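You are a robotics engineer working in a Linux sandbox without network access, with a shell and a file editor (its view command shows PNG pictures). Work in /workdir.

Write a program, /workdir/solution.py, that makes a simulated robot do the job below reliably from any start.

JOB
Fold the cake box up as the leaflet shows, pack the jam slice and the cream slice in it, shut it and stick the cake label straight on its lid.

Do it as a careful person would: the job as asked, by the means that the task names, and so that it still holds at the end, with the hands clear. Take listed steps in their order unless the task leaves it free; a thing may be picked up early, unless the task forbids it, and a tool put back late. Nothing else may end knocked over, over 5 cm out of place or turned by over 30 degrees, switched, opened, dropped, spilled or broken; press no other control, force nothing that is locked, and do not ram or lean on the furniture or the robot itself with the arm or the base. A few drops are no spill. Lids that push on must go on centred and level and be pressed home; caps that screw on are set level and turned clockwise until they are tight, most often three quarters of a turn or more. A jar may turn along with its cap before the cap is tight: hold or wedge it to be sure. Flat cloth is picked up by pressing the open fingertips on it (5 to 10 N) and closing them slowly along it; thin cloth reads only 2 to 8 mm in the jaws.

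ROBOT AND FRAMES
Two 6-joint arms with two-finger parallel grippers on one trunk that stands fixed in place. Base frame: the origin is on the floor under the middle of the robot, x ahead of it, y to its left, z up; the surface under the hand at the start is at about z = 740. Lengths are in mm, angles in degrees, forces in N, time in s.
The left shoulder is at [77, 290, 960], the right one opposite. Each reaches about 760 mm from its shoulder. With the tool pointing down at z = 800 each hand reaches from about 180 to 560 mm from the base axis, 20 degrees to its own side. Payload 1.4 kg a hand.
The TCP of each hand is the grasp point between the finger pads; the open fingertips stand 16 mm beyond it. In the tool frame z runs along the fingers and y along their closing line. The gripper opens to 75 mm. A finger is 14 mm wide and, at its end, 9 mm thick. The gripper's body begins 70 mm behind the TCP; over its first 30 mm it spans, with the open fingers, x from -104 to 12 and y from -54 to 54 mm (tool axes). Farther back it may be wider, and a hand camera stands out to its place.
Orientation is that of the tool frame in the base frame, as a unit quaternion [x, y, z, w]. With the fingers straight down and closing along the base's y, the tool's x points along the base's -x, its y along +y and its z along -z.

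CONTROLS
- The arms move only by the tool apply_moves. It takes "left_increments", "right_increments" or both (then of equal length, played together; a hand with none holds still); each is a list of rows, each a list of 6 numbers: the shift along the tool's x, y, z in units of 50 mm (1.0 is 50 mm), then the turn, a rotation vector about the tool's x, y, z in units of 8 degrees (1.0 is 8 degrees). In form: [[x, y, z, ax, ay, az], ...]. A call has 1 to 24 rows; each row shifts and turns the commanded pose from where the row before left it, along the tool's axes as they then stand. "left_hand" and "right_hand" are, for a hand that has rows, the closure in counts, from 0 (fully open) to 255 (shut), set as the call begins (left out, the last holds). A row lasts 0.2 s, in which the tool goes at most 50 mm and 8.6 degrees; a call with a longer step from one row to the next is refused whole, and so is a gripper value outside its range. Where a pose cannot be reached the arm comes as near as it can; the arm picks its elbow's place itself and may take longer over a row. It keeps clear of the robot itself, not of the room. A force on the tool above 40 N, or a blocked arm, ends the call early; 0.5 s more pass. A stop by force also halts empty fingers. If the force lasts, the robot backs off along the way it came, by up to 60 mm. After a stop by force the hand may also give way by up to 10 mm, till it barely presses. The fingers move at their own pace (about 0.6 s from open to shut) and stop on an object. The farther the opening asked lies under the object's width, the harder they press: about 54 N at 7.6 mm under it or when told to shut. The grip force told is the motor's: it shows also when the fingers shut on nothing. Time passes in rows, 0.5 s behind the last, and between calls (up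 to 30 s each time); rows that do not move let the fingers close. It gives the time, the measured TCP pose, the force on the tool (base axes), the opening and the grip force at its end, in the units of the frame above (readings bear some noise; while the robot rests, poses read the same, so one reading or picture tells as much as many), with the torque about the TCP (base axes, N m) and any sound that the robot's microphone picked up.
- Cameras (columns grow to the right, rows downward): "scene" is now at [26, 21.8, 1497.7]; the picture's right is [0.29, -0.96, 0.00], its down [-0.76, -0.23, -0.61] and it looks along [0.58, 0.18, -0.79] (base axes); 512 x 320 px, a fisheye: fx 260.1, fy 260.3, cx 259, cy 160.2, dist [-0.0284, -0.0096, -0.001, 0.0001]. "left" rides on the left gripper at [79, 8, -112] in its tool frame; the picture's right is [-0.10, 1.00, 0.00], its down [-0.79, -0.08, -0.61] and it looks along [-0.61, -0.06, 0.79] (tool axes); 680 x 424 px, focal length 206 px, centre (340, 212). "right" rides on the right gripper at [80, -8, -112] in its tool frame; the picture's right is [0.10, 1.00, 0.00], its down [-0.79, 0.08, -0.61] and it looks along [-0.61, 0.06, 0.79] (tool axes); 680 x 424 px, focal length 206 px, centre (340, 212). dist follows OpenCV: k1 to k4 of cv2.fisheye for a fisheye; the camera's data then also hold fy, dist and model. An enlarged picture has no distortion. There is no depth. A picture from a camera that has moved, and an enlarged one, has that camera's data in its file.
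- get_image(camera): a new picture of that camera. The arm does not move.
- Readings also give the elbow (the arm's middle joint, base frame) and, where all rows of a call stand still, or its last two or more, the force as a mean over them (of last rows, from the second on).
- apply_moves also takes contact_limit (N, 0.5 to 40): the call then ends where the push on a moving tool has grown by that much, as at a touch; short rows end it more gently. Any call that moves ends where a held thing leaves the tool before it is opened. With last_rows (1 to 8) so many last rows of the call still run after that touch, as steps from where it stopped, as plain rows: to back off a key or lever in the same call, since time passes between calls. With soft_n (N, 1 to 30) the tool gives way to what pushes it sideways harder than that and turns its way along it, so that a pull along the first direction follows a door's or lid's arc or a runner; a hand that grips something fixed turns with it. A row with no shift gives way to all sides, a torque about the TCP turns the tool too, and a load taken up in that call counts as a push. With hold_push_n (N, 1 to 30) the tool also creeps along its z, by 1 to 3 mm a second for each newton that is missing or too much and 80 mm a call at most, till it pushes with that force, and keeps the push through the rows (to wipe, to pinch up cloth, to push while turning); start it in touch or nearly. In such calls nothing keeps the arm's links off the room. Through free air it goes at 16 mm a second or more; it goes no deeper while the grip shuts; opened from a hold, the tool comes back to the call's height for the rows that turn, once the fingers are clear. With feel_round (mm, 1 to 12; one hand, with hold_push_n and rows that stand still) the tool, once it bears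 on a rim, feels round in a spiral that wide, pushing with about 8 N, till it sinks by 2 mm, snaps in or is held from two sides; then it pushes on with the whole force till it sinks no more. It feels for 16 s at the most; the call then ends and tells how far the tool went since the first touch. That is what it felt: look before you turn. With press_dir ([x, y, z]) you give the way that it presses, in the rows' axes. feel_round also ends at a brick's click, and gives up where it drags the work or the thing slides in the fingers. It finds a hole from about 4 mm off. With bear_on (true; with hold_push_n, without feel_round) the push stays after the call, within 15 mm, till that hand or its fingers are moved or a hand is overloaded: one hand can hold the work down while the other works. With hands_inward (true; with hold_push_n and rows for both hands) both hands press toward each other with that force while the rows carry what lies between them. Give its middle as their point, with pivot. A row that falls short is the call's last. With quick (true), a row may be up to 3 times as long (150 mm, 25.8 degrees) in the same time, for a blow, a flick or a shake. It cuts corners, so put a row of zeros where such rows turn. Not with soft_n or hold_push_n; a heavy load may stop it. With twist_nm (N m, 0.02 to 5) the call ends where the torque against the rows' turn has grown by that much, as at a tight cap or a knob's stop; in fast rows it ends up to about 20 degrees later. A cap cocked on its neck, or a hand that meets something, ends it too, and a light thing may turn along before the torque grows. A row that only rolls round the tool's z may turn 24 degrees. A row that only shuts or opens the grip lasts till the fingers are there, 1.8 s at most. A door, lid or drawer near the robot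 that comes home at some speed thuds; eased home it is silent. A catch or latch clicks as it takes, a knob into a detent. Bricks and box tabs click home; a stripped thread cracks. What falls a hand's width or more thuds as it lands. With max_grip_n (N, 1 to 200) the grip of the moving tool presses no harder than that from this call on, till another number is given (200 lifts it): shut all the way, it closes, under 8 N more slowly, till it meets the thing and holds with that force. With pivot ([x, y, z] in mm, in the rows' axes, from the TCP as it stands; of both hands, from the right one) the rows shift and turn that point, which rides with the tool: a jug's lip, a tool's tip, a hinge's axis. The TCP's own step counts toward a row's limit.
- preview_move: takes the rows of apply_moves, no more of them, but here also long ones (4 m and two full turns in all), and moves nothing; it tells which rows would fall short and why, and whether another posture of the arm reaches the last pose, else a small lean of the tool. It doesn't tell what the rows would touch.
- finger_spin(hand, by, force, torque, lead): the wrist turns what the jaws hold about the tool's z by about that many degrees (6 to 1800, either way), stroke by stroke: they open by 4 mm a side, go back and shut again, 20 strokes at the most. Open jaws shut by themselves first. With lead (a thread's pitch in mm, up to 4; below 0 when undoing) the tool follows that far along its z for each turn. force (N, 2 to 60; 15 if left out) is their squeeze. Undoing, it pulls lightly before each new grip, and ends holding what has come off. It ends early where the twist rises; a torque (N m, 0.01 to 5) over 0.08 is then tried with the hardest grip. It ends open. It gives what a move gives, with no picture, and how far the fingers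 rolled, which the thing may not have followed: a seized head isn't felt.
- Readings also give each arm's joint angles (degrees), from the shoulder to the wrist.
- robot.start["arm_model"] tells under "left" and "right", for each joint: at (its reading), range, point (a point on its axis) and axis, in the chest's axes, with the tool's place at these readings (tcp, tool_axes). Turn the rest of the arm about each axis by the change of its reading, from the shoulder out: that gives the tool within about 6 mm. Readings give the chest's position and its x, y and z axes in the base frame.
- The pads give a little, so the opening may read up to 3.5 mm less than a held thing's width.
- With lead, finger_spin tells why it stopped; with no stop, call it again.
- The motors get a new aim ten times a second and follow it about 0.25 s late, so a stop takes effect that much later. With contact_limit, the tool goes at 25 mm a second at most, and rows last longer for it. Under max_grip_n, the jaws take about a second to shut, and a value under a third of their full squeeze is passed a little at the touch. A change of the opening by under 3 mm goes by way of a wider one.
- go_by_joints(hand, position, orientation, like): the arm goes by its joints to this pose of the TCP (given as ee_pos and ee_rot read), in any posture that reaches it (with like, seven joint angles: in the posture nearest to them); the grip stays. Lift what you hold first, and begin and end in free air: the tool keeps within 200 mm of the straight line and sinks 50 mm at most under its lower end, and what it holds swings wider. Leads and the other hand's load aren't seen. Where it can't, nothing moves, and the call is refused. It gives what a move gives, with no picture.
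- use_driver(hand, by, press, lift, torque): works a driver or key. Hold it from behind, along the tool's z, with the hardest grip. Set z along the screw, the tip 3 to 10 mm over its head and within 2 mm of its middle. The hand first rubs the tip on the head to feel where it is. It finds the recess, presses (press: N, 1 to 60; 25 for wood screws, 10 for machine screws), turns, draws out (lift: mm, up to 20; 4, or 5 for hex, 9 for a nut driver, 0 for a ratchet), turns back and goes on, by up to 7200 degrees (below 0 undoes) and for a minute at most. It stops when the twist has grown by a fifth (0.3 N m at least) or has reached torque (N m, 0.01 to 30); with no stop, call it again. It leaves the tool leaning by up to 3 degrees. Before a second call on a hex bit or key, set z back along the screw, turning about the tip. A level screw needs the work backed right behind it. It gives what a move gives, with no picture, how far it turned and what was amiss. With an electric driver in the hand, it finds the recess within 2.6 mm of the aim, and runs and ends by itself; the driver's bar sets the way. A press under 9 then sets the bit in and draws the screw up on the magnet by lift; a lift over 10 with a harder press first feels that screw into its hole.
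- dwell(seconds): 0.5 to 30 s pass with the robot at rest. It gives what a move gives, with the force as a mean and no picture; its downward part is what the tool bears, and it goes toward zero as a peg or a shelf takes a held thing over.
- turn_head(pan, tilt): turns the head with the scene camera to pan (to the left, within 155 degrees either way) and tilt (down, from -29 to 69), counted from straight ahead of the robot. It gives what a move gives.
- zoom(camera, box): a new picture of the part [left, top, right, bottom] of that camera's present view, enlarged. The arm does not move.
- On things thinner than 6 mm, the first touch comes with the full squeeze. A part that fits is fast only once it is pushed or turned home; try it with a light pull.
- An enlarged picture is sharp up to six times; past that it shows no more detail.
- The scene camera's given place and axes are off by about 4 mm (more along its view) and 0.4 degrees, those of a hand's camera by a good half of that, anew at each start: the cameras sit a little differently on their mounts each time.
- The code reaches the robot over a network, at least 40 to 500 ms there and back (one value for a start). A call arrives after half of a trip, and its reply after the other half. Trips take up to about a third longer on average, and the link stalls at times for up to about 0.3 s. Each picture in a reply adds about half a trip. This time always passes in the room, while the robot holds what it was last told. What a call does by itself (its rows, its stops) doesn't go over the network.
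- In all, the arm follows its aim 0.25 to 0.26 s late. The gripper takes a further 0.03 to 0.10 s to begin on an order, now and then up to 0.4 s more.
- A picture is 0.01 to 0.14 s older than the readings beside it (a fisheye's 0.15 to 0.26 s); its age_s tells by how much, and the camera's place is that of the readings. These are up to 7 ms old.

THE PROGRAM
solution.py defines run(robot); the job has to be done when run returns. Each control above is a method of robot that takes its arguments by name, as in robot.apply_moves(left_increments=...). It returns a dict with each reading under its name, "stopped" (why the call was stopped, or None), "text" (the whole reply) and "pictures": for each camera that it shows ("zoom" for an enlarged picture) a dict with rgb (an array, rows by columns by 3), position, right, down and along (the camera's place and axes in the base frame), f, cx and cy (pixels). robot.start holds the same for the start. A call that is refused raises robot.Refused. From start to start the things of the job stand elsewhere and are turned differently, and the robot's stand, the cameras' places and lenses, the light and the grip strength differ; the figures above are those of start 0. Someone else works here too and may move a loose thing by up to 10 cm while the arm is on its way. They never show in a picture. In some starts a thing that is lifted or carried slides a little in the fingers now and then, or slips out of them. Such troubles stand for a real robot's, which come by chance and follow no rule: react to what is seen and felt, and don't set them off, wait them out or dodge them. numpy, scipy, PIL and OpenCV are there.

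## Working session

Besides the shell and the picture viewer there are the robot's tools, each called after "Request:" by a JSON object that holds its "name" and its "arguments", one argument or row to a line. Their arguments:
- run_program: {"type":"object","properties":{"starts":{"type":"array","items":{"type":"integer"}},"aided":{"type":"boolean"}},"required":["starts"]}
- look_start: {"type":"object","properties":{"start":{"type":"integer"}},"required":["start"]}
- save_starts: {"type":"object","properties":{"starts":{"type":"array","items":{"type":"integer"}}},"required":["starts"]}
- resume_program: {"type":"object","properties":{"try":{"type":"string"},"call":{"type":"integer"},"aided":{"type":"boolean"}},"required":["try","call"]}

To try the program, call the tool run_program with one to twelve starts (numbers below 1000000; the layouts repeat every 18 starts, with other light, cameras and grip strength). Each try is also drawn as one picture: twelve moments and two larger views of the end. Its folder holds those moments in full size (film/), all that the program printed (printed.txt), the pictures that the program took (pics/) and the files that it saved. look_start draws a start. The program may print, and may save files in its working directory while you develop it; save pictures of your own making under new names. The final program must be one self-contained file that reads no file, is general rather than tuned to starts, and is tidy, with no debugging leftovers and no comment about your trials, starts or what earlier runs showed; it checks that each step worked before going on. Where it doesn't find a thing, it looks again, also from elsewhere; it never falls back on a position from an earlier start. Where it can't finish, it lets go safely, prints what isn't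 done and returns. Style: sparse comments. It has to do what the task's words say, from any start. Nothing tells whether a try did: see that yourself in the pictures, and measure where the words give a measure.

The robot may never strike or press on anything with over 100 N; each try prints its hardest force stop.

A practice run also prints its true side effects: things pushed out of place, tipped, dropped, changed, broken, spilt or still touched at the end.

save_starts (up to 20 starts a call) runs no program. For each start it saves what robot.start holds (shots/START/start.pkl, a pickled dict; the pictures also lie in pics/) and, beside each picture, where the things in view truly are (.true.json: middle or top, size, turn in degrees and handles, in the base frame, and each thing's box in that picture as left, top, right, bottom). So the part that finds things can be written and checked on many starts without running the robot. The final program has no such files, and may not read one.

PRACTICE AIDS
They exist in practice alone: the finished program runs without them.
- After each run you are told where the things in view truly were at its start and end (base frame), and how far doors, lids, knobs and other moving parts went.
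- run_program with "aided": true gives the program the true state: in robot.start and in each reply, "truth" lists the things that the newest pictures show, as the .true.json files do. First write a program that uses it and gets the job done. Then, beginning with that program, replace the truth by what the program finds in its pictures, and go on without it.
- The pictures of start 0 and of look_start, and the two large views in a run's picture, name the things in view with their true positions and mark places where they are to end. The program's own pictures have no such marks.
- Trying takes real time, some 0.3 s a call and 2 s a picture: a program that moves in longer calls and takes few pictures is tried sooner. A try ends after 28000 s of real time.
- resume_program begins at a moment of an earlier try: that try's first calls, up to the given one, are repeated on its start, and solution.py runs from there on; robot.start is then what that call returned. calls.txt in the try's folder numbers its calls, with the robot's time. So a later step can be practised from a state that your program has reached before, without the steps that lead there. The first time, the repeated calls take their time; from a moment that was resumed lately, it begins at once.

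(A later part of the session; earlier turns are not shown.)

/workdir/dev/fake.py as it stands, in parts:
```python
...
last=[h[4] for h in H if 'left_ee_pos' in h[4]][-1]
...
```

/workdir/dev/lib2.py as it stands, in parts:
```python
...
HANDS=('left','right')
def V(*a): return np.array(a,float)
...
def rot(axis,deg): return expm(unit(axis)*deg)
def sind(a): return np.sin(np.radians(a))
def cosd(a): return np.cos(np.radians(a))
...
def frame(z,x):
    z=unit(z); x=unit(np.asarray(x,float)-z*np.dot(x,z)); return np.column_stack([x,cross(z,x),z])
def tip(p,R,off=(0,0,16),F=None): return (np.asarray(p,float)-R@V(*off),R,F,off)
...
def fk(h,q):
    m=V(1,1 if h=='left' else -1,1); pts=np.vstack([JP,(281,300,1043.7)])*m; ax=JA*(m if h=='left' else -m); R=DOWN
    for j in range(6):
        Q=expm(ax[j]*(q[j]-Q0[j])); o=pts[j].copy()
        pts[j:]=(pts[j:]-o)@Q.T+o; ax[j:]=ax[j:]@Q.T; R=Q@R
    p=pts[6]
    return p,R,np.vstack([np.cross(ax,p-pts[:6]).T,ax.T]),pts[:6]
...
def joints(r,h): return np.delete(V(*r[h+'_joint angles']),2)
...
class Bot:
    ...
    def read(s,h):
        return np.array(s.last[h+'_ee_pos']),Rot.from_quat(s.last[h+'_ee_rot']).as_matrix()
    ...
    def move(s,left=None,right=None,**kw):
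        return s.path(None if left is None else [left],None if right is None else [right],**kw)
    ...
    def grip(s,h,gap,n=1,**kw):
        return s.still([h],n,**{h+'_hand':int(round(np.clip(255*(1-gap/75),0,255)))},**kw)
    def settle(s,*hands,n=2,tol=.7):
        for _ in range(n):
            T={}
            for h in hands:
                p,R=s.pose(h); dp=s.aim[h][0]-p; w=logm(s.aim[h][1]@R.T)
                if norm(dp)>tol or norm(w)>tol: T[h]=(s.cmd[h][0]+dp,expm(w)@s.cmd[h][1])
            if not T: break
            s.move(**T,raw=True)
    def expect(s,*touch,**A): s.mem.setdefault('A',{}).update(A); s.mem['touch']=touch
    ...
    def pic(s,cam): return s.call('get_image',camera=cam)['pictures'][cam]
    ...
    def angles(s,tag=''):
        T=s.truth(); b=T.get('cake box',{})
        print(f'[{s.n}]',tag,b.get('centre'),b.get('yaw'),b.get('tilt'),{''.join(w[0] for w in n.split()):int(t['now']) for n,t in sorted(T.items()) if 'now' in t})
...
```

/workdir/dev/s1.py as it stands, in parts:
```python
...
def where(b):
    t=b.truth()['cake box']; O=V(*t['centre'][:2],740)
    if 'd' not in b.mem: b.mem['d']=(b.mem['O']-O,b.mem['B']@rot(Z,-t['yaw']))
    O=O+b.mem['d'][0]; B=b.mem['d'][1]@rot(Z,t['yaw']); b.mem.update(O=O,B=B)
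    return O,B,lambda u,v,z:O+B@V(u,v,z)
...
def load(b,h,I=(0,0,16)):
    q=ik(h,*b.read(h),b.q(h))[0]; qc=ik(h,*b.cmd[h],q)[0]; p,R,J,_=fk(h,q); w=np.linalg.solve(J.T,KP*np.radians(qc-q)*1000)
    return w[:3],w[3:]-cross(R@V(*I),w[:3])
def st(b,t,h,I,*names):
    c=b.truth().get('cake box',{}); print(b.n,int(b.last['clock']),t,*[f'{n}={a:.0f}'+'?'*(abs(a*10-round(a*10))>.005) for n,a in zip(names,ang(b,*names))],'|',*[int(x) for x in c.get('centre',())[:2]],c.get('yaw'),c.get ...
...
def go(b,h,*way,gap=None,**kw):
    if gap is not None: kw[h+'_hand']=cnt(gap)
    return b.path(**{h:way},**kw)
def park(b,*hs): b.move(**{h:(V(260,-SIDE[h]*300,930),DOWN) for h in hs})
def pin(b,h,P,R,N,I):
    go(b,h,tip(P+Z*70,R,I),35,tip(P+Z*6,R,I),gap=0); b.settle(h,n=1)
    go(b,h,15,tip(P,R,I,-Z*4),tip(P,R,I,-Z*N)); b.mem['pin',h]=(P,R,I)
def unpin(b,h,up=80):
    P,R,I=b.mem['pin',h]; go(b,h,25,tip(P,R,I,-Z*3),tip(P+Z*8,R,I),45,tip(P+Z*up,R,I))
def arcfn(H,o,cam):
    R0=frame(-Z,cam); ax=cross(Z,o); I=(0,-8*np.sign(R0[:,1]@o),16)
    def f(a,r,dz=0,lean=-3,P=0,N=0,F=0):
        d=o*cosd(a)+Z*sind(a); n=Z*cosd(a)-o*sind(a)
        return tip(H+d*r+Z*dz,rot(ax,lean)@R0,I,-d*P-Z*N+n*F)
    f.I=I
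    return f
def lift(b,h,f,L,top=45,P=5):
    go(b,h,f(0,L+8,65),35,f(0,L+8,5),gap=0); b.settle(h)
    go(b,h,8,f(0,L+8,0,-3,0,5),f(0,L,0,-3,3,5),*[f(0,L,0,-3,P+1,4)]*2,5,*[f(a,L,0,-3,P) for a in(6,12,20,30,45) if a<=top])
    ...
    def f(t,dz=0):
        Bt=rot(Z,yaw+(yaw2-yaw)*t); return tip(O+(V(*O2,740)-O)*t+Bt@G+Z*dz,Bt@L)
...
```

View /workdir/runs/063_start3/film.png

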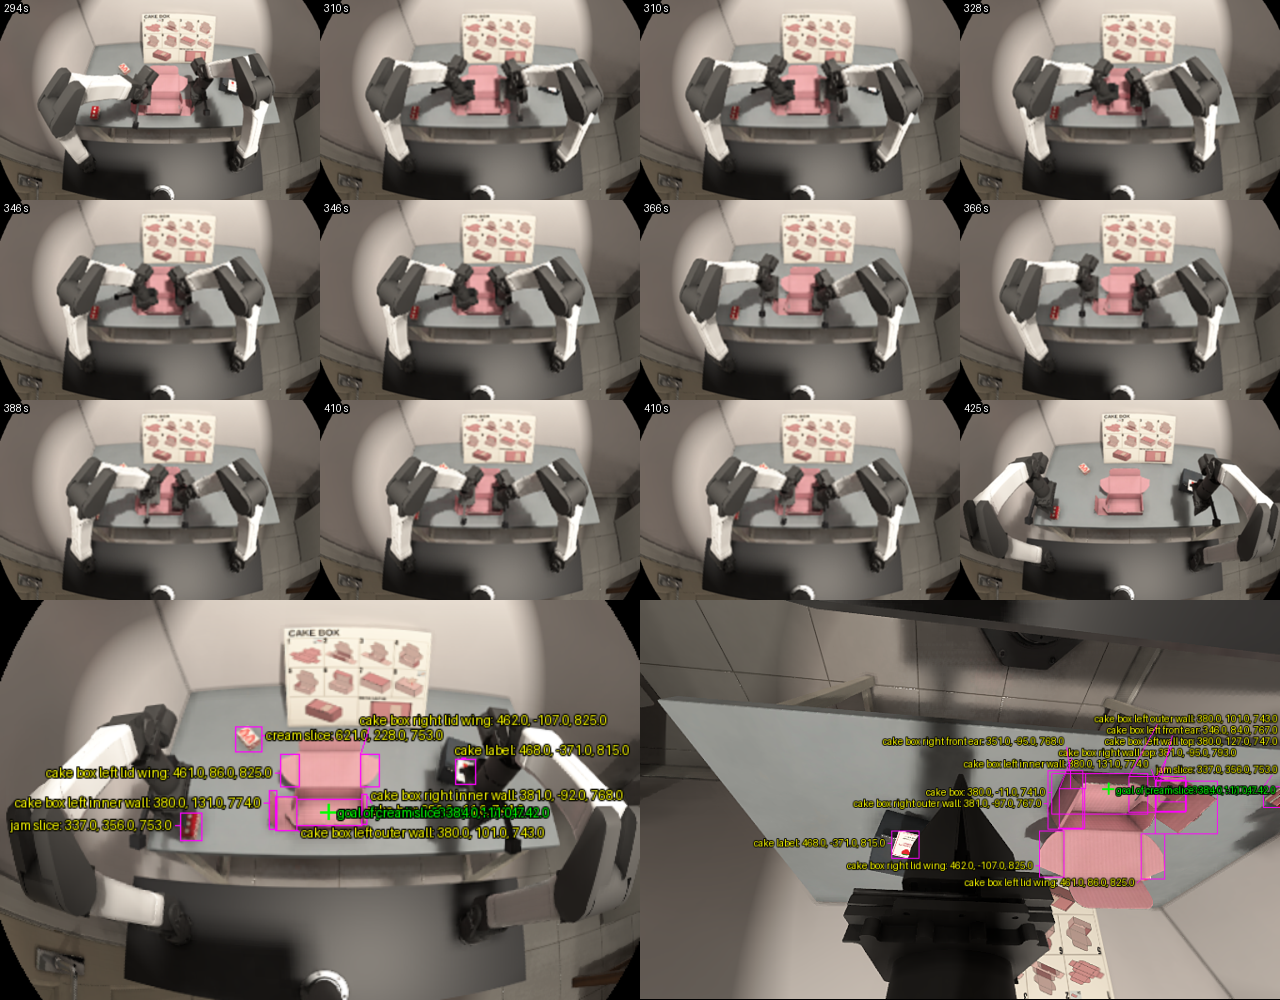

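```bash
cd /workdir; cat dev/ha.py; cat dev/fake.py | head -80; cat res.sh mk.sh
```

```text
import pickle,glob,sys,numpy as np
h=pickle.load(open(glob.glob(f'runs/{sys.argv[1]}*/hist.pkl')[0],'rb')); a,z=int(sys.argv[2]),int(sys.argv[3]); N=sys.argv[4:]
for e in h:
    if a<=e[0]<=z:
        r=e[4]; T={''.join(w[0] for w in t['name'].replace('cake box ','').split()):t.get('now') for t in r.get('truth',[])}
        bx=[(t['centre'],t['yaw']) for t in r.get('truth',[]) if t['name']=='cake box']
        print(e[0],e[1][:5],r.get('clock'),[T.get(n) for n in N],bx,r.get('left_ee_pos'),r.get('right_ee_pos'))
"""dry run of solution.py: python3 dev/fake.py RUN CALL"""
import sys,glob,os,builtins
src=open('/workdir/solution.py').read(); geo=open('/workdir/dev/geo2.py').read()
import pickle
run=sys.argv[1]; call=int(sys.argv[2])
hist=pickle.load(open(glob.glob(f'/workdir/runs/{run}*/hist.pkl')[0],'rb')); H=[h for h in hist if h[0]<=call]
truth={}
for h in H:
    for t in h[4].get('truth',[]): truth[t['name']]=t
last=[h[4] for h in H if 'left_ee_pos' in h[4]][-1]
os.makedirs('/tmp/fake',exist_ok=True); os.chdir('/tmp/fake')
say=print; exec(src); exec(geo)
if len(sys.argv)<4: print=lambda *a,**k:None
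class Fake:
    class Refused(Exception): pass
    def __init__(s):
        s.cmd=dict(H[-1][3]); s.q={h:joints(last,h) for h in HANDS}; s.gap={h:last[h+'_finger_gap'] for h in HANDS}; s.n=call; s.start=s.rep()
    def rep(s):
        r=dict(text='',stopped=None,truth=list(truth.values()),clock=0,pictures={})
        for h in HANDS:
            p,R=s.cmd[h]; r.update({h+'_ee_pos':p,h+'_ee_rot':Rot.from_matrix(R).as_quat(),h+'_joint angles':np.insert(s.q[h],2,0),h+'_finger_gap':s.gap[h],h+'_gripper_force':0,h+'_force':[0,0,0],h+'_moment':[0,0,0]})
        return r
    def apply_moves(s,**kw):
        s.n+=1; W={}
        for h in HANDS:
            if h+'_hand' in kw: s.gap[h]=75*(1-kw[h+'_hand']/255)
        N=max(len(kw.get(h+'_increments',[])) for h in HANDS)
        for i in range(N):
            for h in HANDS:
                if h+'_increments' in kw:
                    r=V(*kw[h+'_increments'][i]); p,R=s.cmd[h]; s.cmd[h]=(p+R@r[:3]*50,R@expm(r[3:]*8))
                    if norm(r[:3])>1.001 or norm(r[3:])>1.075: W['step']=(0,i)
                    s.q[h],e=ik(h,*s.cmd[h],s.q[h]); m=np.minimum(s.q[h]-QLO,QHI-s.q[h])
                    if e>.5 or m.min()<2: W[h+' reach']=min(W.get(h+' reach',(9,)),(round(float(m.min()-e),1),i,list(np.round(s.q[h]).astype(int).tolist())))
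            S={h:spheres(h,s.q[h],s.gap[h]) for h in HANDS}; d=clear(*S.values())
            if d[0]<6: W['arms']=min(W.get('arms',(99,)),(round(d[0]),i,*d[1:]))
            for h in HANDS:
                d=deck(S[h])
                if d[0]<12: W[h+' deck']=min(W.get(h+' deck',(99,)),(round(d[0]),i,d[1]))
        s.warn(W); return s.rep()
    def physical(s,aim,T,kw):
        W={}; cur={h:aim[h][:2] for h in HANDS}; q=dict(s.q); gap={h:75*(1-kw[h+'_hand']/255) if h+'_hand' in kw else s.gap[h] for h in HANDS}
        for k in range(max(len(t) for t in T.values())):
            nx={h:T[h][min(k,len(T[h])-1)][:2] if h in T else cur[h] for h in HANDS}
            n=int(max(norm(nx[h][0]-cur[h][0])/25+norm(logm(nx[h][1]@cur[h][1].T))/12 for h in HANDS))+1
            for f in np.arange(1,n+1)/n:
                S={}
                for h in HANDS:
                    q[h],e=ik(h,cur[h][0]*(1-f)+nx[h][0]*f,expm(logm(nx[h][1]@cur[h][1].T)*f)@cur[h][1],q[h]); S[h]=a=spheres(h,q[h],gap[h])
                    if e>.5: W['P '+h+' reach']=(round(e),k)
                    m=len(WR)+len(BODY); z=a[:m,2]-a[:m,3]-742
                    if z.min()<4: W['P '+h+' table']=min(W.get('P '+h+' table',(99,)),(round(z.min()),k,part(z.argmin())))
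                    d=deck(a)
                    if d[0]<4: W['P '+h+' deck']=min(W.get('P '+h+' deck',(99,)),(round(d[0]),k,d[1]))
                    l=truth['cake label']; Bf=rot(Z,l['yaw']); c=np.abs((a[:,:3]-V(*l['centre'][:2],777)-Bf@V(0,49,0))@Bf)-(60,59,38); d=np.linalg.norm(np.maximum(c,0),axis=1)-a[:,3]
                    if d.min()<6: W['P '+h+' feeder']=min(W.get('P '+h+' feeder',(99,)),(round(d.min()),k,part(d.argmin())))
                if 'A' in BOT[0].mem:
                    for h in T:
                        for nm_,v_ in card_hits(*fk(h,q[h])[:2],gap[h],BOT[0].mem['O'],BOT[0].mem['B'],BOT[0].mem['A']).items():
                            if nm_ not in BOT[0].mem.get('touch',()): W[h[0]+'>'+nm_]=min(W.get(h[0]+'>'+nm_,(99,)),(*v_,k))
                d=clear(*S.values())
                if d[0]<6: W['P arms']=min(W.get('P arms',(99,)),(round(d[0]),k,*d[1:]))
            cur=nx
        s.warn(W)
    def warn(s,W):
        if W:
            f=sys._getframe(); ls=[]
            while f:
                if f.f_code.co_filename=='<string>': ls.append(f'{f.f_code.co_name}:{f.f_lineno-NL}')
                f=f.f_back
            say(s.n,[l for l in ls[::-1] if l.split(':')[0] not in('path','move','call','apply_moves','warn','physical')],W)
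    def get_image(s,camera): s.n+=1; r=s.rep(); r['pictures']={camera:dict(rgb=np.zeros((424,680,3),np.uint8),position=X,right=X,down=Y,along=Z,f=200,cx=340,cy=212)}; return r
    def zoom(s,**k): return s.get_image('zoom')
    def __getattr__(s,n):
        def f(**k): s.n+=1; return s.rep()
        return f
NL=0
ang=lambda b,*n:[b.mem.get('A',{}).get(x,0) for x in n]
where=lambda b:(b.mem['O'],b.mem['B'],lambda u,v,z,O=b.mem['O'],B=b.mem['B']:O+B@V(u,v,z))
BOT=[]; _i=Bot.__init__
#!/bin/bash
# res.sh rundir call files... : build solution.py for a resume
cd /workdir; R=$1; N=$2; shift; shift
cat "$@" > solution.py
python3 - <<P
import pickle,glob
f=glob.glob('runs/$R*/**/state.pkl',recursive=True)[0]
log=pickle.load(open(f,'rb')); log={$N:log[$N]}
open('solution.py','a').write('\nRESUME=($N,%r)\n'%pickle.dumps(log).hex())
P
python3 -m py_compile solution.py
#!/bin/bash
cd /workdir; cat "$@" > solution.py; python3 -m py_compile solution.py
```

```bash
cd /workdir; grep -n "168\|front\|back\|(1[14]" runs/056_start3/printed.txt | cut -c1-200 | head -20; grep -n "grip\|back\|(1[14]\|(68\|(90\|(45" runs/060_start3/printed.txt | cut -c1-200 | head -12; cat dev/e36.py
```

```text
9:82 142 168 fw=150 lfe=-28 rfe=-28 | 362 -72 -1.0  [-20  -9  20] [  2   2 -18]
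10:84 146 front fw=79 lfe=-11 rfe=-11 | 362 -73 -1.0  [-24 -65  75] [-3 -2  1]
17:110 188 back fw=79 bw=65 l=-41 tf=35 | 362 -73 -1.0  [-22 167 164] [1 1 0]
2:101 172 grip fw=79 bw=0 l=0 tf=61 | 362 -71 -2.0  [-22 199  21] [ 5 -2 -1]
3:102 175 (68, 82, 82) fw=78 bw=71 l=9 tf=2 | 362 -70 -1.0  [-21  83 162] [ 9 -9  4]
4:103 178 (45, -5, 45) fw=79 bw=12 l=-4 tf=40 | 363 -71 -1.0  [-23 199  41] [  2 -12  -1]
5:104 180 (90, 30, 55) fw=78 bw=77 l=-49 tf=30 | 364 -78 0.0  [-23 141 114] [ 5 -7 -5]
7:106 183 (142, 77, 86) fw=78 bw=147 l=-89 tf=32 | 364 -78 -1.0  [-21  40 130] [ 5 -9 -7]
8:110 189 back fw=78 bw=66 l=-38 tf=34 | 364 -75 -1.0  [-23 168 163] [ 2 -1  1]
10:130 221 grip fw=89 rfe=14 | 368 -3 -90.0  [113 -43  28] [ 1  1 -1]
13:139 238 grip bw=65? rbe=-4 rlw=-6 l=-38? | 369 -3 -90.0  [115  49  26] [ 1 -1  1]
16:158 266 grip fw=83 lfe=8 | 377 -2 -91.0  [-116  -41   28] [ 0  1 -1]
19:167 283 grip bw=68? lbe=1 llw=-6 l=-44? | 376 -3 -91.0 1 [-116   47   26] [ 0 -4  0]
41:Traceback (most recent call last):
def main(b):
    back(b); need(b,bw=(62,90)); park(b,'left'); resync(b,'left'); carry(b,'right',1,(370,0),-90); resync(b,'right')
    clamp(b,'left'); ear(b,'right',-1); ear(b,'right',1); unclamp(b,'left'); resync(b,*HANDS); need(b,rfe=(65,95),rbe=(65,95))
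    clamp(b,'right'); ear(b,'left',-1); ear(b,'left',1); resync(b,'left'); need(b,lfe=(65,95),lbe=(65,95))
    holder(b,'left'); side(b,'right',True); unpin(b,'left'); aside(b,'left'); resync(b,*HANDS); need(b,row=(85,95),riw=(80,100))
    holder(b,'right',u=38); side(b,'left'); unpin(b,'right'); aside(b,'left'); resync(b,*HANDS); need(b,low=(85,95),liw=(80,100)); print('TRAY',b.n)
    lid(b)
def lid(b):
    I=(0,0,16); nm=('fw','bw','l','tf','llw','rlw'); b.expect(fw=67,bw=66,l=-46,tf=35,**{s+n:90 for s in'lr' for n in('ow','wt','iw','fe','be')})
    O,B,W=where(b); U,Vv=B[:,0],B[:,1]; h='right'; R=frame(-Z,-Vv); b.expect('rwt','row','riw')
    go(b,h,tip(W(83,-4,100),R),tip(W(83,-4,60),R),gap=0); b.settle(h)
    for N,lean in((6,0),(12,0),(12,-8)):
        go(b,h,8,tip(W(83,-4,54),rot(Vv,lean)@R,F=-Z*N),hold=2); st(b,('press',N,lean),h,I,'row','rwt','riw')
    go(b,h,15,tip(W(83,-4,60),R),tip(W(100,-4,110),R)); st(b,'up',h,I,'row','rwt','riw')
    aside(b,h); hold_front(b,'left',67); st(b,'front',h,I,*nm); z=tuckpose(b,h); b.expect('tf','l')
    go(b,h,z(66,20,100,out=75),z(66,20,100,out=45),gap=70); b.settle(h,n=1); go(b,h,15,z(66,20,100,d=18)); b.grip(h,0,1,max_grip_n=30); st(b,'grip',h,I,*nm)
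    for p in((80,30,100,2),(94,45,100,3),(94,70,100,2),(92,92,100,2,2)):
        go(b,h,15,z(*p)); st(b,p,h,I,*nm)
    b.settle(h,n=1); b.expect(bw=90,l=0,tf=10); free_front(b,'left'); go(b,'left',tip(W(-170,-30,110),wingargs(b,'left')[3])); st(b,'free',h,I,*nm); b.expect('llw','l'); a=wingargs(b,'left')
    crease(b,'left',*a,0,160,nm); uncrease(b,'left',*a,nm); b.expect('tf',llw=82)
    b.grip(h,30,1,max_grip_n=200); go(b,h,z(90,90,100,out=50)); st(b,'let go',h,I,*nm); go(b,h,tip(W(170,-30,130),wingargs(b,h)[3])); b.expect('tf','l',bw=83,l=-9,tf=25)
    h='left'; z=tuckpose(b,h); go(b,h,tip(W(-130,30,215),z(83,74,100)[1]),z(83,74,100,out=45),gap=60); b.settle(h,n=1); go(b,h,15,z(83,74,100,d=18)); b.grip(h,0,1,max_grip_n=30); st(b,'grip',h,I,*nm)
    go(b,h,15,z(90,90,100,4,1)); b.settle(h,n=1); b.expect('rlw','l',bw=90,l=0,tf=10); st(b,'up',h,I,*nm)
    crease(b,'right',*wingargs(b,'right'),0,160,nm); b.expect('tf',rlw=160); b.grip(h,30,1,max_grip_n=200); go(b,h,z(90,90,100,out=40)); b.expect(tf=25)
    shut(b,h); park(b,*HANDS); b.pic('scene'); b.angles()
```

```bash
cd /workdir; cat > dev/e38.py <<'E'
def main(b):
    O,B,W=where(b); U,Vv=B[:,0],B[:,1]; h='right'; nm=('fw','lfe','rfe'); f=arcfn(W(-22,-46,0),-Vv,-U); R=rot(U,-35)@frame(-Z,-U); b.expect('fw')
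    b.move(left=tip(W(-22,40,100),R),right=f(60,90,0,10))
    pin(b,'left',W(-22,24,1.5),R,16,(0,8,16))
    go(b,h,f(60,42,0,20),8,*[f(*p) for p in((95,40,0,20,1,0,5),(120,40,0,30,0,0,6),(145,40,0,33,0,0,7))])
    for N in(8,12,16,20):
        go(b,h,8,f(170,40,2,33,0,N),hold=1); st(b,N,h,f.I,*nm); print(b.last['right_force'])
    go(b,h,15,f(160,40,2,33,0,5),f(130,40,0,30),f(85,42,0,20),30,f(75,80,0,10)); b.expect(fw=85,lfe=-20,rfe=-20); unpin(b,'left'); st(b,'front',h,f.I,*nm)
    back2(b); park(b,*HANDS); b.pic('scene'); b.angles()
def back2(b):
    O,B,W=where(b); U,Vv=B[:,0],B[:,1]; nm=('fw','bw','l','tf','lbe','rbe'); h='left'; I=(0,0,16)
    g=arcfn(W(-22,187.6,0),Vv,-U); R=lambda lean:rot(U,lean)@frame(-Z,-U); b.expect('tf')
    b.move(left=g(0,55,65),right=tip(W(-22,-10,85),R(20)))
    pin(b,'right',W(-22,138,1.5),R(35),16,(0,-8,16)); lift(b,h,g,46.4,P=7)
    go(b,h,8,*[g(*p) for p in((60,46,-2,0,4,0,1),(75,46,-6,8,2,0,3),(95,37,0,20,1,0,5),(115,35,0,30,0,0,7))]); st(b,115,h,g.I,*nm)
    go(b,h,12,g(80,38,0,25),g(45,44,0,25),25,g(40,80,5,25)); unpin(b,'right'); b.expect(tf=64)
    pin(b,'right',W(-22,-10,1.5),R(24),16,(0,-8,16)); b.expect('tf','l')
    def z(be,th,ps,P=0,Ft=0,d=22):
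        e=lambda a:Vv*cosd(a)+Z*sind(a)
        return tip(W(-22,46,.7)+52*e(be)+89.6*e(th)+d*e(ps),R(ps-90),F=-P*e(th)+Ft*e(th+90))
    go(b,h,z(0,0,62,d=62),gap=24); b.settle(h,n=1); go(b,h,15,z(0,0,62)); b.grip(h,0,1,max_grip_n=35); st(b,'grip',h,I,*nm)
    for way in(((15,22,55,-2,1),(35,47,70,-2,1),(55,70,80,-2,1),(68,82,82,-1,1)),((55,55,75,-1,0),(35,20,55,0,-1),(30,0,45,3,-1),(45,-5,45,6)),((65,8,45,7),(90,30,55,8)),((110,50,68,9),(130,66,76,10)),((145,72,78,13),),((158,74,78,14),),((168,75,78,15),),((170,75,78,19),)):
        go(b,h,18,*[z(*p) for p in way],turn=7,hold=way[-1][0]>150); st(b,way[-1],h,I,*nm)
    go(b,h,18,z(150,72,78,6),z(135,72,82,3),z(115,70,80,1),z(90,60,75),z(85,55,75)); b.grip(h,30,1,max_grip_n=200); go(b,h,z(85,55,75,d=70)); b.expect(bw=85,l=-35,tf=34); unpin(b,'right'); st(b,'back',h,I,*nm)
E
./res.sh 056 84 dev/lib2.py dev/card.py dev/s1.py dev/s2.py dev/e38.py; python3 dev/fake.py 056 84
```

```text
dry run done
```

Request:
{"name": "resume_program", "arguments": {
  "try": "056_start3",
  "call": 84,
  "aided": true
}}

```text
start 3: the program ran to its end; ended at 214 s after 43 calls; force stops 0; side effects: none; picture: runs/064_start3/film.png
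truly, at the start (base frame, mm): cake box middle [407.0, -41.0, 741.0], turned -89.0 degrees; jam slice middle [354.0, 199.0, 753.0], turned -63.0 degrees; cake box inside top [411.0, -41.0, 742.0], turned -89.0 degrees; cream slice middle [621.0, 228.0, 753.0], turned -139.0 degrees; cake label middle [468.0, -371.0, 815.0], turned -108.0 degrees; cake box right front ear middle [339.0, -145.0, 741.0], turned to -0.0 degrees (shut 90.0, open 0.0); cake box left front ear middle [335.0, 61.0, 741.0], turned to -0.0 degrees (shut 90.0, open 0.0); cake box right outer wall middle [409.0, -153.0, 741.0], turned to -0.0 degrees (shut 90.0, open 0.0); cake box right wall top middle [409.0, -181.0, 741.0], turned to -0.0 degrees (shut 90.0, open 0.0); cake box front wall middle [335.0, -42.0, 741.0], turned to 0.0 degrees (shut 90.0, open 0.0); cake box right inner wall middle [410.0, -209.0, 741.0], turned to -0.0 degrees (shut 90.0, open 0.0); cake box left outer wall middle [405.0, 71.0, 741.0], turned to -0.0 degrees (shut 90.0, open 0.0); cake box left wall top middle [405.0, 99.0, 741.0], turned to -0.0 degrees (shut 90.0, open 0.0); cake box left inner wall middle [404.0, 127.0, 741.0], turned to -0.0 degrees (shut 90.0, open 0.0); cake box right back ear middle [479.0, -143.0, 741.0], turned to 0.0 degrees (shut 90.0, open 0.0); cake box left back ear middle [475.0, 63.0, 741.0], turned to 0.0 degrees (shut 90.0, open 0.0)
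truly, at the end (base frame, mm): cake box middle [360.0, -90.0, 741.0], turned -1.0 degrees; jam slice middle [337.0, 356.0, 753.0], turned -1.0 degrees; cake box inside top [361.0, -86.0, 742.0], turned -1.0 degrees; cream slice middle [621.0, 228.0, 753.0], turned -139.0 degrees; cake label middle [468.0, -371.0, 815.0], turned -108.0 degrees; cake box left front ear middle [261.0, -145.0, 766.0], turned to -40.6 degrees (shut 90.0, open 0.0); cake box front wall middle [360.0, -134.0, 767.0], turned to 94.8 degrees (shut 90.0, open 0.0); cake box left inner wall middle [217.0, -87.0, 771.0], turned to 1.3 degrees (shut 90.0, open 0.0); cake box tuck flap middle [363.0, 39.0, 863.0], turned to 4.5 degrees (shut 90.0, open 0.0); cake box left outer wall middle [249.0, -88.0, 741.0], turned to 0.7 degrees (shut 90.0, open 0.0); cake box right front ear middle [458.0, -149.0, 766.0], turned to -40.6 degrees (shut 90.0, open 0.0); cake box left lid wing middle [266.0, 22.0, 799.0], turned to 0.3 degrees (shut 90.0, open 0.0); label feeder middle [513.0, -386.0, 777.0], turned -108.0 degrees; cake box lid middle [363.0, 20.0, 798.0], turned to 55.4 degrees (shut 90.0, open 0.0); cake box left back ear middle [259.0, -19.0, 748.0], turned to 0.3 degrees (shut 90.0, open 0.0); cake box back wall middle [362.0, -19.0, 748.0], turned to 16.5 degrees (shut 90.0, open 0.0)
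truly, parts that move: cake box right front ear turns from 90 (shut) to 0 (open) degrees: -0 at the start, -77.3 to -0 on the way, -40.6 at the end; cake box left front ear turns from 90 (shut) to 0 (open) degrees: -0 at the start, -77.3 to -0 on the way, -40.6 at the end; cake box right outer wall turns from 90 (shut) to 0 (open) degrees: -0 at the start, -0 to 0.1 on the way, 0.1 at the end; cake box right wall top turns from 90 (shut) to 0 (open) degrees: -0 at the start, -0 to -0 on the way, -0 at the end; cake box front wall turns from 90 (shut) to 0 (open) degrees: 0 at the start, 0 to 164.2 on the way, 94.8 at the end; cake box right inner wall turns from 90 (shut) to 0 (open) degrees: -0 at the start, -0 to -0 on the way, -0 at the end; cake box left outer wall turns from 90 (shut) to 0 (open) degrees: -0 at the start, -0 to 1.2 on the way, 0.7 at the end; cake box left wall top turns from 90 (shut) to 0 (open) degrees: -0 at the start, -0 to 78 on the way, 77.9 at the end
90 155 8 fw=153 lfe=-38 rfe=-38 | 362 -71 -2.0  [-21  -7  19] [  2   2 -17]
[-1.4, -2.9, 14.9]
91 156 12 fw=162 lfe=-72 rfe=-72 | 362 -71 -2.0  [-21  -6  15] [ -1   1 -16]
[0.2, -1.4, 14.2]
92 157 16 fw=163 lfe=-74 rfe=-74 | 362 -71 -2.0  [-21  -6  13] [  0   0 -20]
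[-0.6, -0.4, 18.4]
93 158 20 fw=164 lfe=-77 rfe=-77 | 362 -71 -2.0  [-21  -7  12] [  0  -1 -23]
[0.8, -1.1, 21.6]
95 163 front fw=95 lfe=-41 rfe=-41 | 362 -72 -2.0  [-23 -66  74] [-4 -1  2]
104 178 115 fw=95 bw=0 l=0 tf=127 lbe=0 rbe=0 | 362 -72 -2.0  [-21 163  32] [-3 -1 -1]
113 191 grip fw=98 bw=0 l=-0 tf=62 lbe=0 rbe=0? | 363 -72 -1.0  [-20 198  21] [ 3  0 -1]
114 194 (68, 82, 82, -1, 1) fw=101 bw=66 l=10 tf=4 lbe=0 rbe=0? | 362 -73 -1.0 2 [-21  83 165] [ 4 -5  1]
115 197 (45, -5, 45, 6) fw=125 bw=15 l=-2 tf=29 lbe=0 rbe=0? | 362 -89 -2.0  [-20 182  52] [ 1 -5  1]
116 198 (90, 30, 55, 8) fw=126 bw=40 l=4 tf=11 lbe=0 rbe=0? | 362 -96 -2.0  [-20 137 117] [ 0 -8 -5]
117 200 (130, 66, 76, 10) fw=126 bw=20 l=88 tf=-32 lbe=0 rbe=0? | 362 -96 -2.0  [-19  47 128] [ 2 -2 -2]
118 201 (145, 72, 78, 13) fw=126 bw=9 l=111 tf=-41 lbe=0 rbe=0? | 362 -96 -2.0  [-20  32 111] [ 7 -6 -1]
119 202 (158, 74, 78, 14) fw=126 bw=0 l=126 tf=-47 lbe=0 rbe=0? | 362 -96 -2.0  [-20  24  98] [ 5 -5 -1]
120 203 (168, 75, 78, 15) fw=126 bw=0 l=132 tf=-54 lbe=0 rbe=0? | 362 -96 -2.0  [-20  18  92] [ 9 -9 -2]
121 204 (170, 75, 78, 19) fw=126 bw=0 l=135 tf=-57 lbe=0 rbe=0? | 362 -96 -2.0  [-20  15  89] [ 8 -8 -5]
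125 211 back fw=95 bw=16 l=55 tf=4 lbe=0 rbe=0? | 360 -90 -1.0  [-23 120 191] [ 3 -1  2]
[127]  [360.0, -90.0, 741.0] -1.0 0 {'fw': 94, 'lbe': 0, 'lfe': -40, 'liw': 1, 'llw': 0, 'low': 0, 'lwt': 77, 'l': 55, 'rfe': -40, 'tf': 4}
```

```bash
cd /workdir; cat dev/geo2.py
```

```text
def links(h,q):
    m=V(1,1 if h=='left' else -1,1); pts=JP*m; ax=JA*(m if h=='left' else -m); R=np.eye(3); F=[]
    for j in range(6):
        Q=expm(ax[j]*(q[j]-Q0[j])); o=pts[j].copy()
        pts[j:]=(pts[j:]-o)@Q.T+o; ax[j:]=ax[j:]@Q.T; R=Q@R
        F.append((o,R*m))
    return F[2:]
WR=[(0,0,0,0,40),(0,60,0,30,38),(0,120,0,50,36),(0,180,5,55,37),(0,245,0,60,35),(1,1,-35,-13,30),(1,1,20,0,30),(1,63,1,-50,39),(1,68,-5,-76,34),(1,74,0,-81,31),(2,-31,-10,-6,27),(2,-45,-3,-16,31),(2,20,8,5,43)]
BODY=[(x,y,z,5) for x in np.linspace(-101,8,8) for y in np.linspace(-48,48,7) for z in(-76,-98) if abs(y)<(45 if x<-90 else 99)]+[(-44,0,-115,32),(-44,0,-135,32)]+[(79+a,b,-112+c,8) for a in(-10,10) for b in(-12,12) for c in(-12,8)]+[(52,0,-122,9),(25,0,-115,9)]
FING=[(x,y,z,3) for z in np.linspace(13,-68,10) for x in np.linspace(4.5,-4.5-.8*(13-z),5) for y in(3,5+.06*(13-z))]
def spheres(h,q,gap):
    F=links(h,q); p,R=fk(h,q)[:2]; W=np.array([[*(F[l][0]+F[l][1]@V(x,y,z)),r] for l,x,y,z,r in WR])
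    f=np.array(FING); T=np.vstack([BODY,f+(0,gap/2,0,0),(f+(0,gap/2,0,0))*(1,-1,1,1)])
    return np.vstack([W,np.c_[p+T[:,:3]@R.T,T[:,3]]])
def clear(a,b):
    d=np.linalg.norm(a[:,None,:3]-b[None,:,:3],axis=-1)-a[:,3][:,None]-b[:,3]; i,j=np.unravel_index(d.argmin(),d.shape); return d[i,j],part(i),part(j)
def part(i): return 'arm%d'%WR[i][0] if i<len(WR) else 'cam' if len(WR)+len(BODY)-10<=i<len(WR)+len(BODY) else 'body' if i<len(WR)+len(BODY) else 'fing'
def deck(a):
    d=np.hypot(np.maximum(a[:,0]-166,0),np.maximum(a[:,2]-866,0))-a[:,3]; return d.min(),part(d.argmin())
FTIP=[(x,y,z,1.5) for z in np.linspace(14.5,-68,22) for x in np.linspace(6,-6-.8*(14.5-z),int(3+(14.5-z)/7)) for y in(1.5,6.5+.12*(14.5-z))]
def hand_cloud(p,R,gap):
    f=np.array(FTIP); T=np.vstack([BODY,f+(0,gap/2,0,0),(f+(0,gap/2,0,0))*(1,-1,1,1)])
    return p+T[:,:3]@R.T,T
def card_hits(p,R,gap,O,B,A,margin=2,skip=8):
    P,T=hand_cloud(p,R,gap); P=(P-O)@B; out={}
    for name,(Q,t) in fold(A).items():
        poly=np.array(PANELS[name][3],float); L=(P-t)@Q; a=poly; d=np.roll(poly,-1,0)-a; ok=(d**2).sum(1)>0; a,d=a[ok],d[ok]
        w=L[:,None,:2]-a; s=np.clip((w*d).sum(-1)/(d*d).sum(-1),0,1); e=np.linalg.norm(w-s[...,None]*d,axis=-1).min(1)
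        cr=((a[:,1]>L[:,1:2])!=(a[:,1]+d[:,1]>L[:,1:2]))&(w[...,0]<w[...,1]*d[:,0]/np.where(d[:,1]==0,1e-9,d[:,1])); e[cr.sum(1)%2==1]=0
        D=np.hypot(e,L[:,2])-.75-T[:,3]; D[T[:,2]>16-skip]=99; i=D.argmin()
        if D[i]<margin: out[name]=(int(round(D[i])),'up%d'%(16-T[i,2]))
    return out
```

```bash
cd /workdir; python3 dev/ha.py 064 105 116 fw bw l; python3 - <<'E'
import pickle,numpy as np
exec(open('dev/lib2.py').read())
h=pickle.load(open('runs/064_start3/hist.pkl','rb')); L=pickle.load(open('runs/064_start3/state.pkl','rb'))
for e in h:
    if 107<=e[0]<=116:
        cmd,aim,off,mem=pickle.loads(L[e[0]]); q=joints(e[4],'right')+off['right']; p,R,_,_=fk('right',q); B=mem['B']
        print(e[0],B.T@(p+R@V(0,-8,16)-mem['O']),B.T@R[:,2],e[4]['right_force'],e[4]['right_finger_gap'])
E
```

```text
105 apply 180.9 [94.7, -0.0, 0.1] [([362.0, -72.0, 741.0], -2.0)] [349.9, 190.3, 803.7] [344.2, 59.5, 757.8]
106 apply 182.7 [94.7, -0.0, 0.0] [([362.0, -72.0, 741.0], -2.0)] [350.1, 190.2, 803.5] [347.5, 63.7, 836.8]
107 apply 184.2 [94.7, -0.0, 0.0] [([362.0, -72.0, 741.0], -2.0)] [350.2, 190.3, 803.6] [339.9, -75.7, 774.2]
108 apply 185.0 [94.6, -0.0, 0.0] [([363.0, -72.0, 741.0], -1.0)] [350.2, 190.2, 803.6] [340.5, -78.3, 772.1]
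109 apply 186.4 [97.4, -0.0, 0.0] [([363.0, -72.0, 741.0], -1.0)] [350.3, 190.2, 803.6] [340.4, -78.0, 767.6]
110 apply 187.7 [97.6, -0.0, 0.0] [([363.0, -72.0, 741.0], -1.0)] [350.5, 151.4, 810.1] [340.7, -78.0, 767.8]
111 apply 188.4 [97.7, -0.0, 0.0] [([363.0, -72.0, 741.0], -1.0)] [348.5, 151.3, 808.6] [340.7, -77.9, 767.8]
112 apply 189.6 [97.9, -0.0, 0.0] [([363.0, -72.0, 741.0], -1.0)] [349.4, 131.9, 777.8] [340.8, -77.9, 767.9]
113 apply 191.0 [98.0, -0.0, -0.1] [([363.0, -72.0, 741.0], -1.0)] [349.8, 131.6, 776.9] [340.8, -77.8, 767.9]
114 apply 194.2 [101.3, 66.2, 10.0] [([362.0, -73.0, 743.0], -1.0)] [345.2, 10.6, 921.9] [340.8, -77.7, 767.7]
115 apply 197.4 [124.8, 14.9, -1.6] [([362.0, -89.0, 741.0], -2.0)] [349.6, 120.7, 804.0] [341.1, -78.0, 758.8]
116 apply 198.9 [126.4, 40.5, 3.9] [([362.0, -96.0, 741.0], -2.0)] [348.1, 72.5, 872.4] [340.8, -82.5, 758.1]
107 [-23.7  -5.8  14.4] [ 0.   0.4 -0.9] [-4.1, -1.6, 3.5] 0.0
108 [-23.6  -7.5  12.3] [-0.   0.4 -0.9] [-4.7, -1.5, 4.1] 0.0
109 [-23.1  -8.2   8. ] [ 0.   0.4 -0.9] [-6.8, -1.5, 20.1] 0.0
110 [-22.7  -8.    8.6] [ 0.   0.4 -0.9] [-3.4, 1.1, 19.7] 0.0
111 [-22.7  -8.    8.6] [ 0.   0.4 -0.9] [-3.6, 0.4, 21.1] 0.0
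112 [-23.1  -8.2   8. ] [ 0.   0.4 -0.9] [-2.9, 1.6, 19.8] 0.0
113 [-22.4  -7.8   8.3] [ 0.   0.4 -0.9] [-2.7, 1.7, 19.4] 0.0
114 [-22.8  -7.3   8.3] [ 0.   0.4 -0.9] [-3.4, 0.6, 19.4] 0.0
115 [-21.7  -7.4  -0.4] [ 0.   0.4 -0.9] [-0.1, 2.3, 12.1] 0.0
116 [-22.  -13.3  -1.6] [ 0.   0.4 -0.9] [0.5, 1.7, 12.6] 0.0
```

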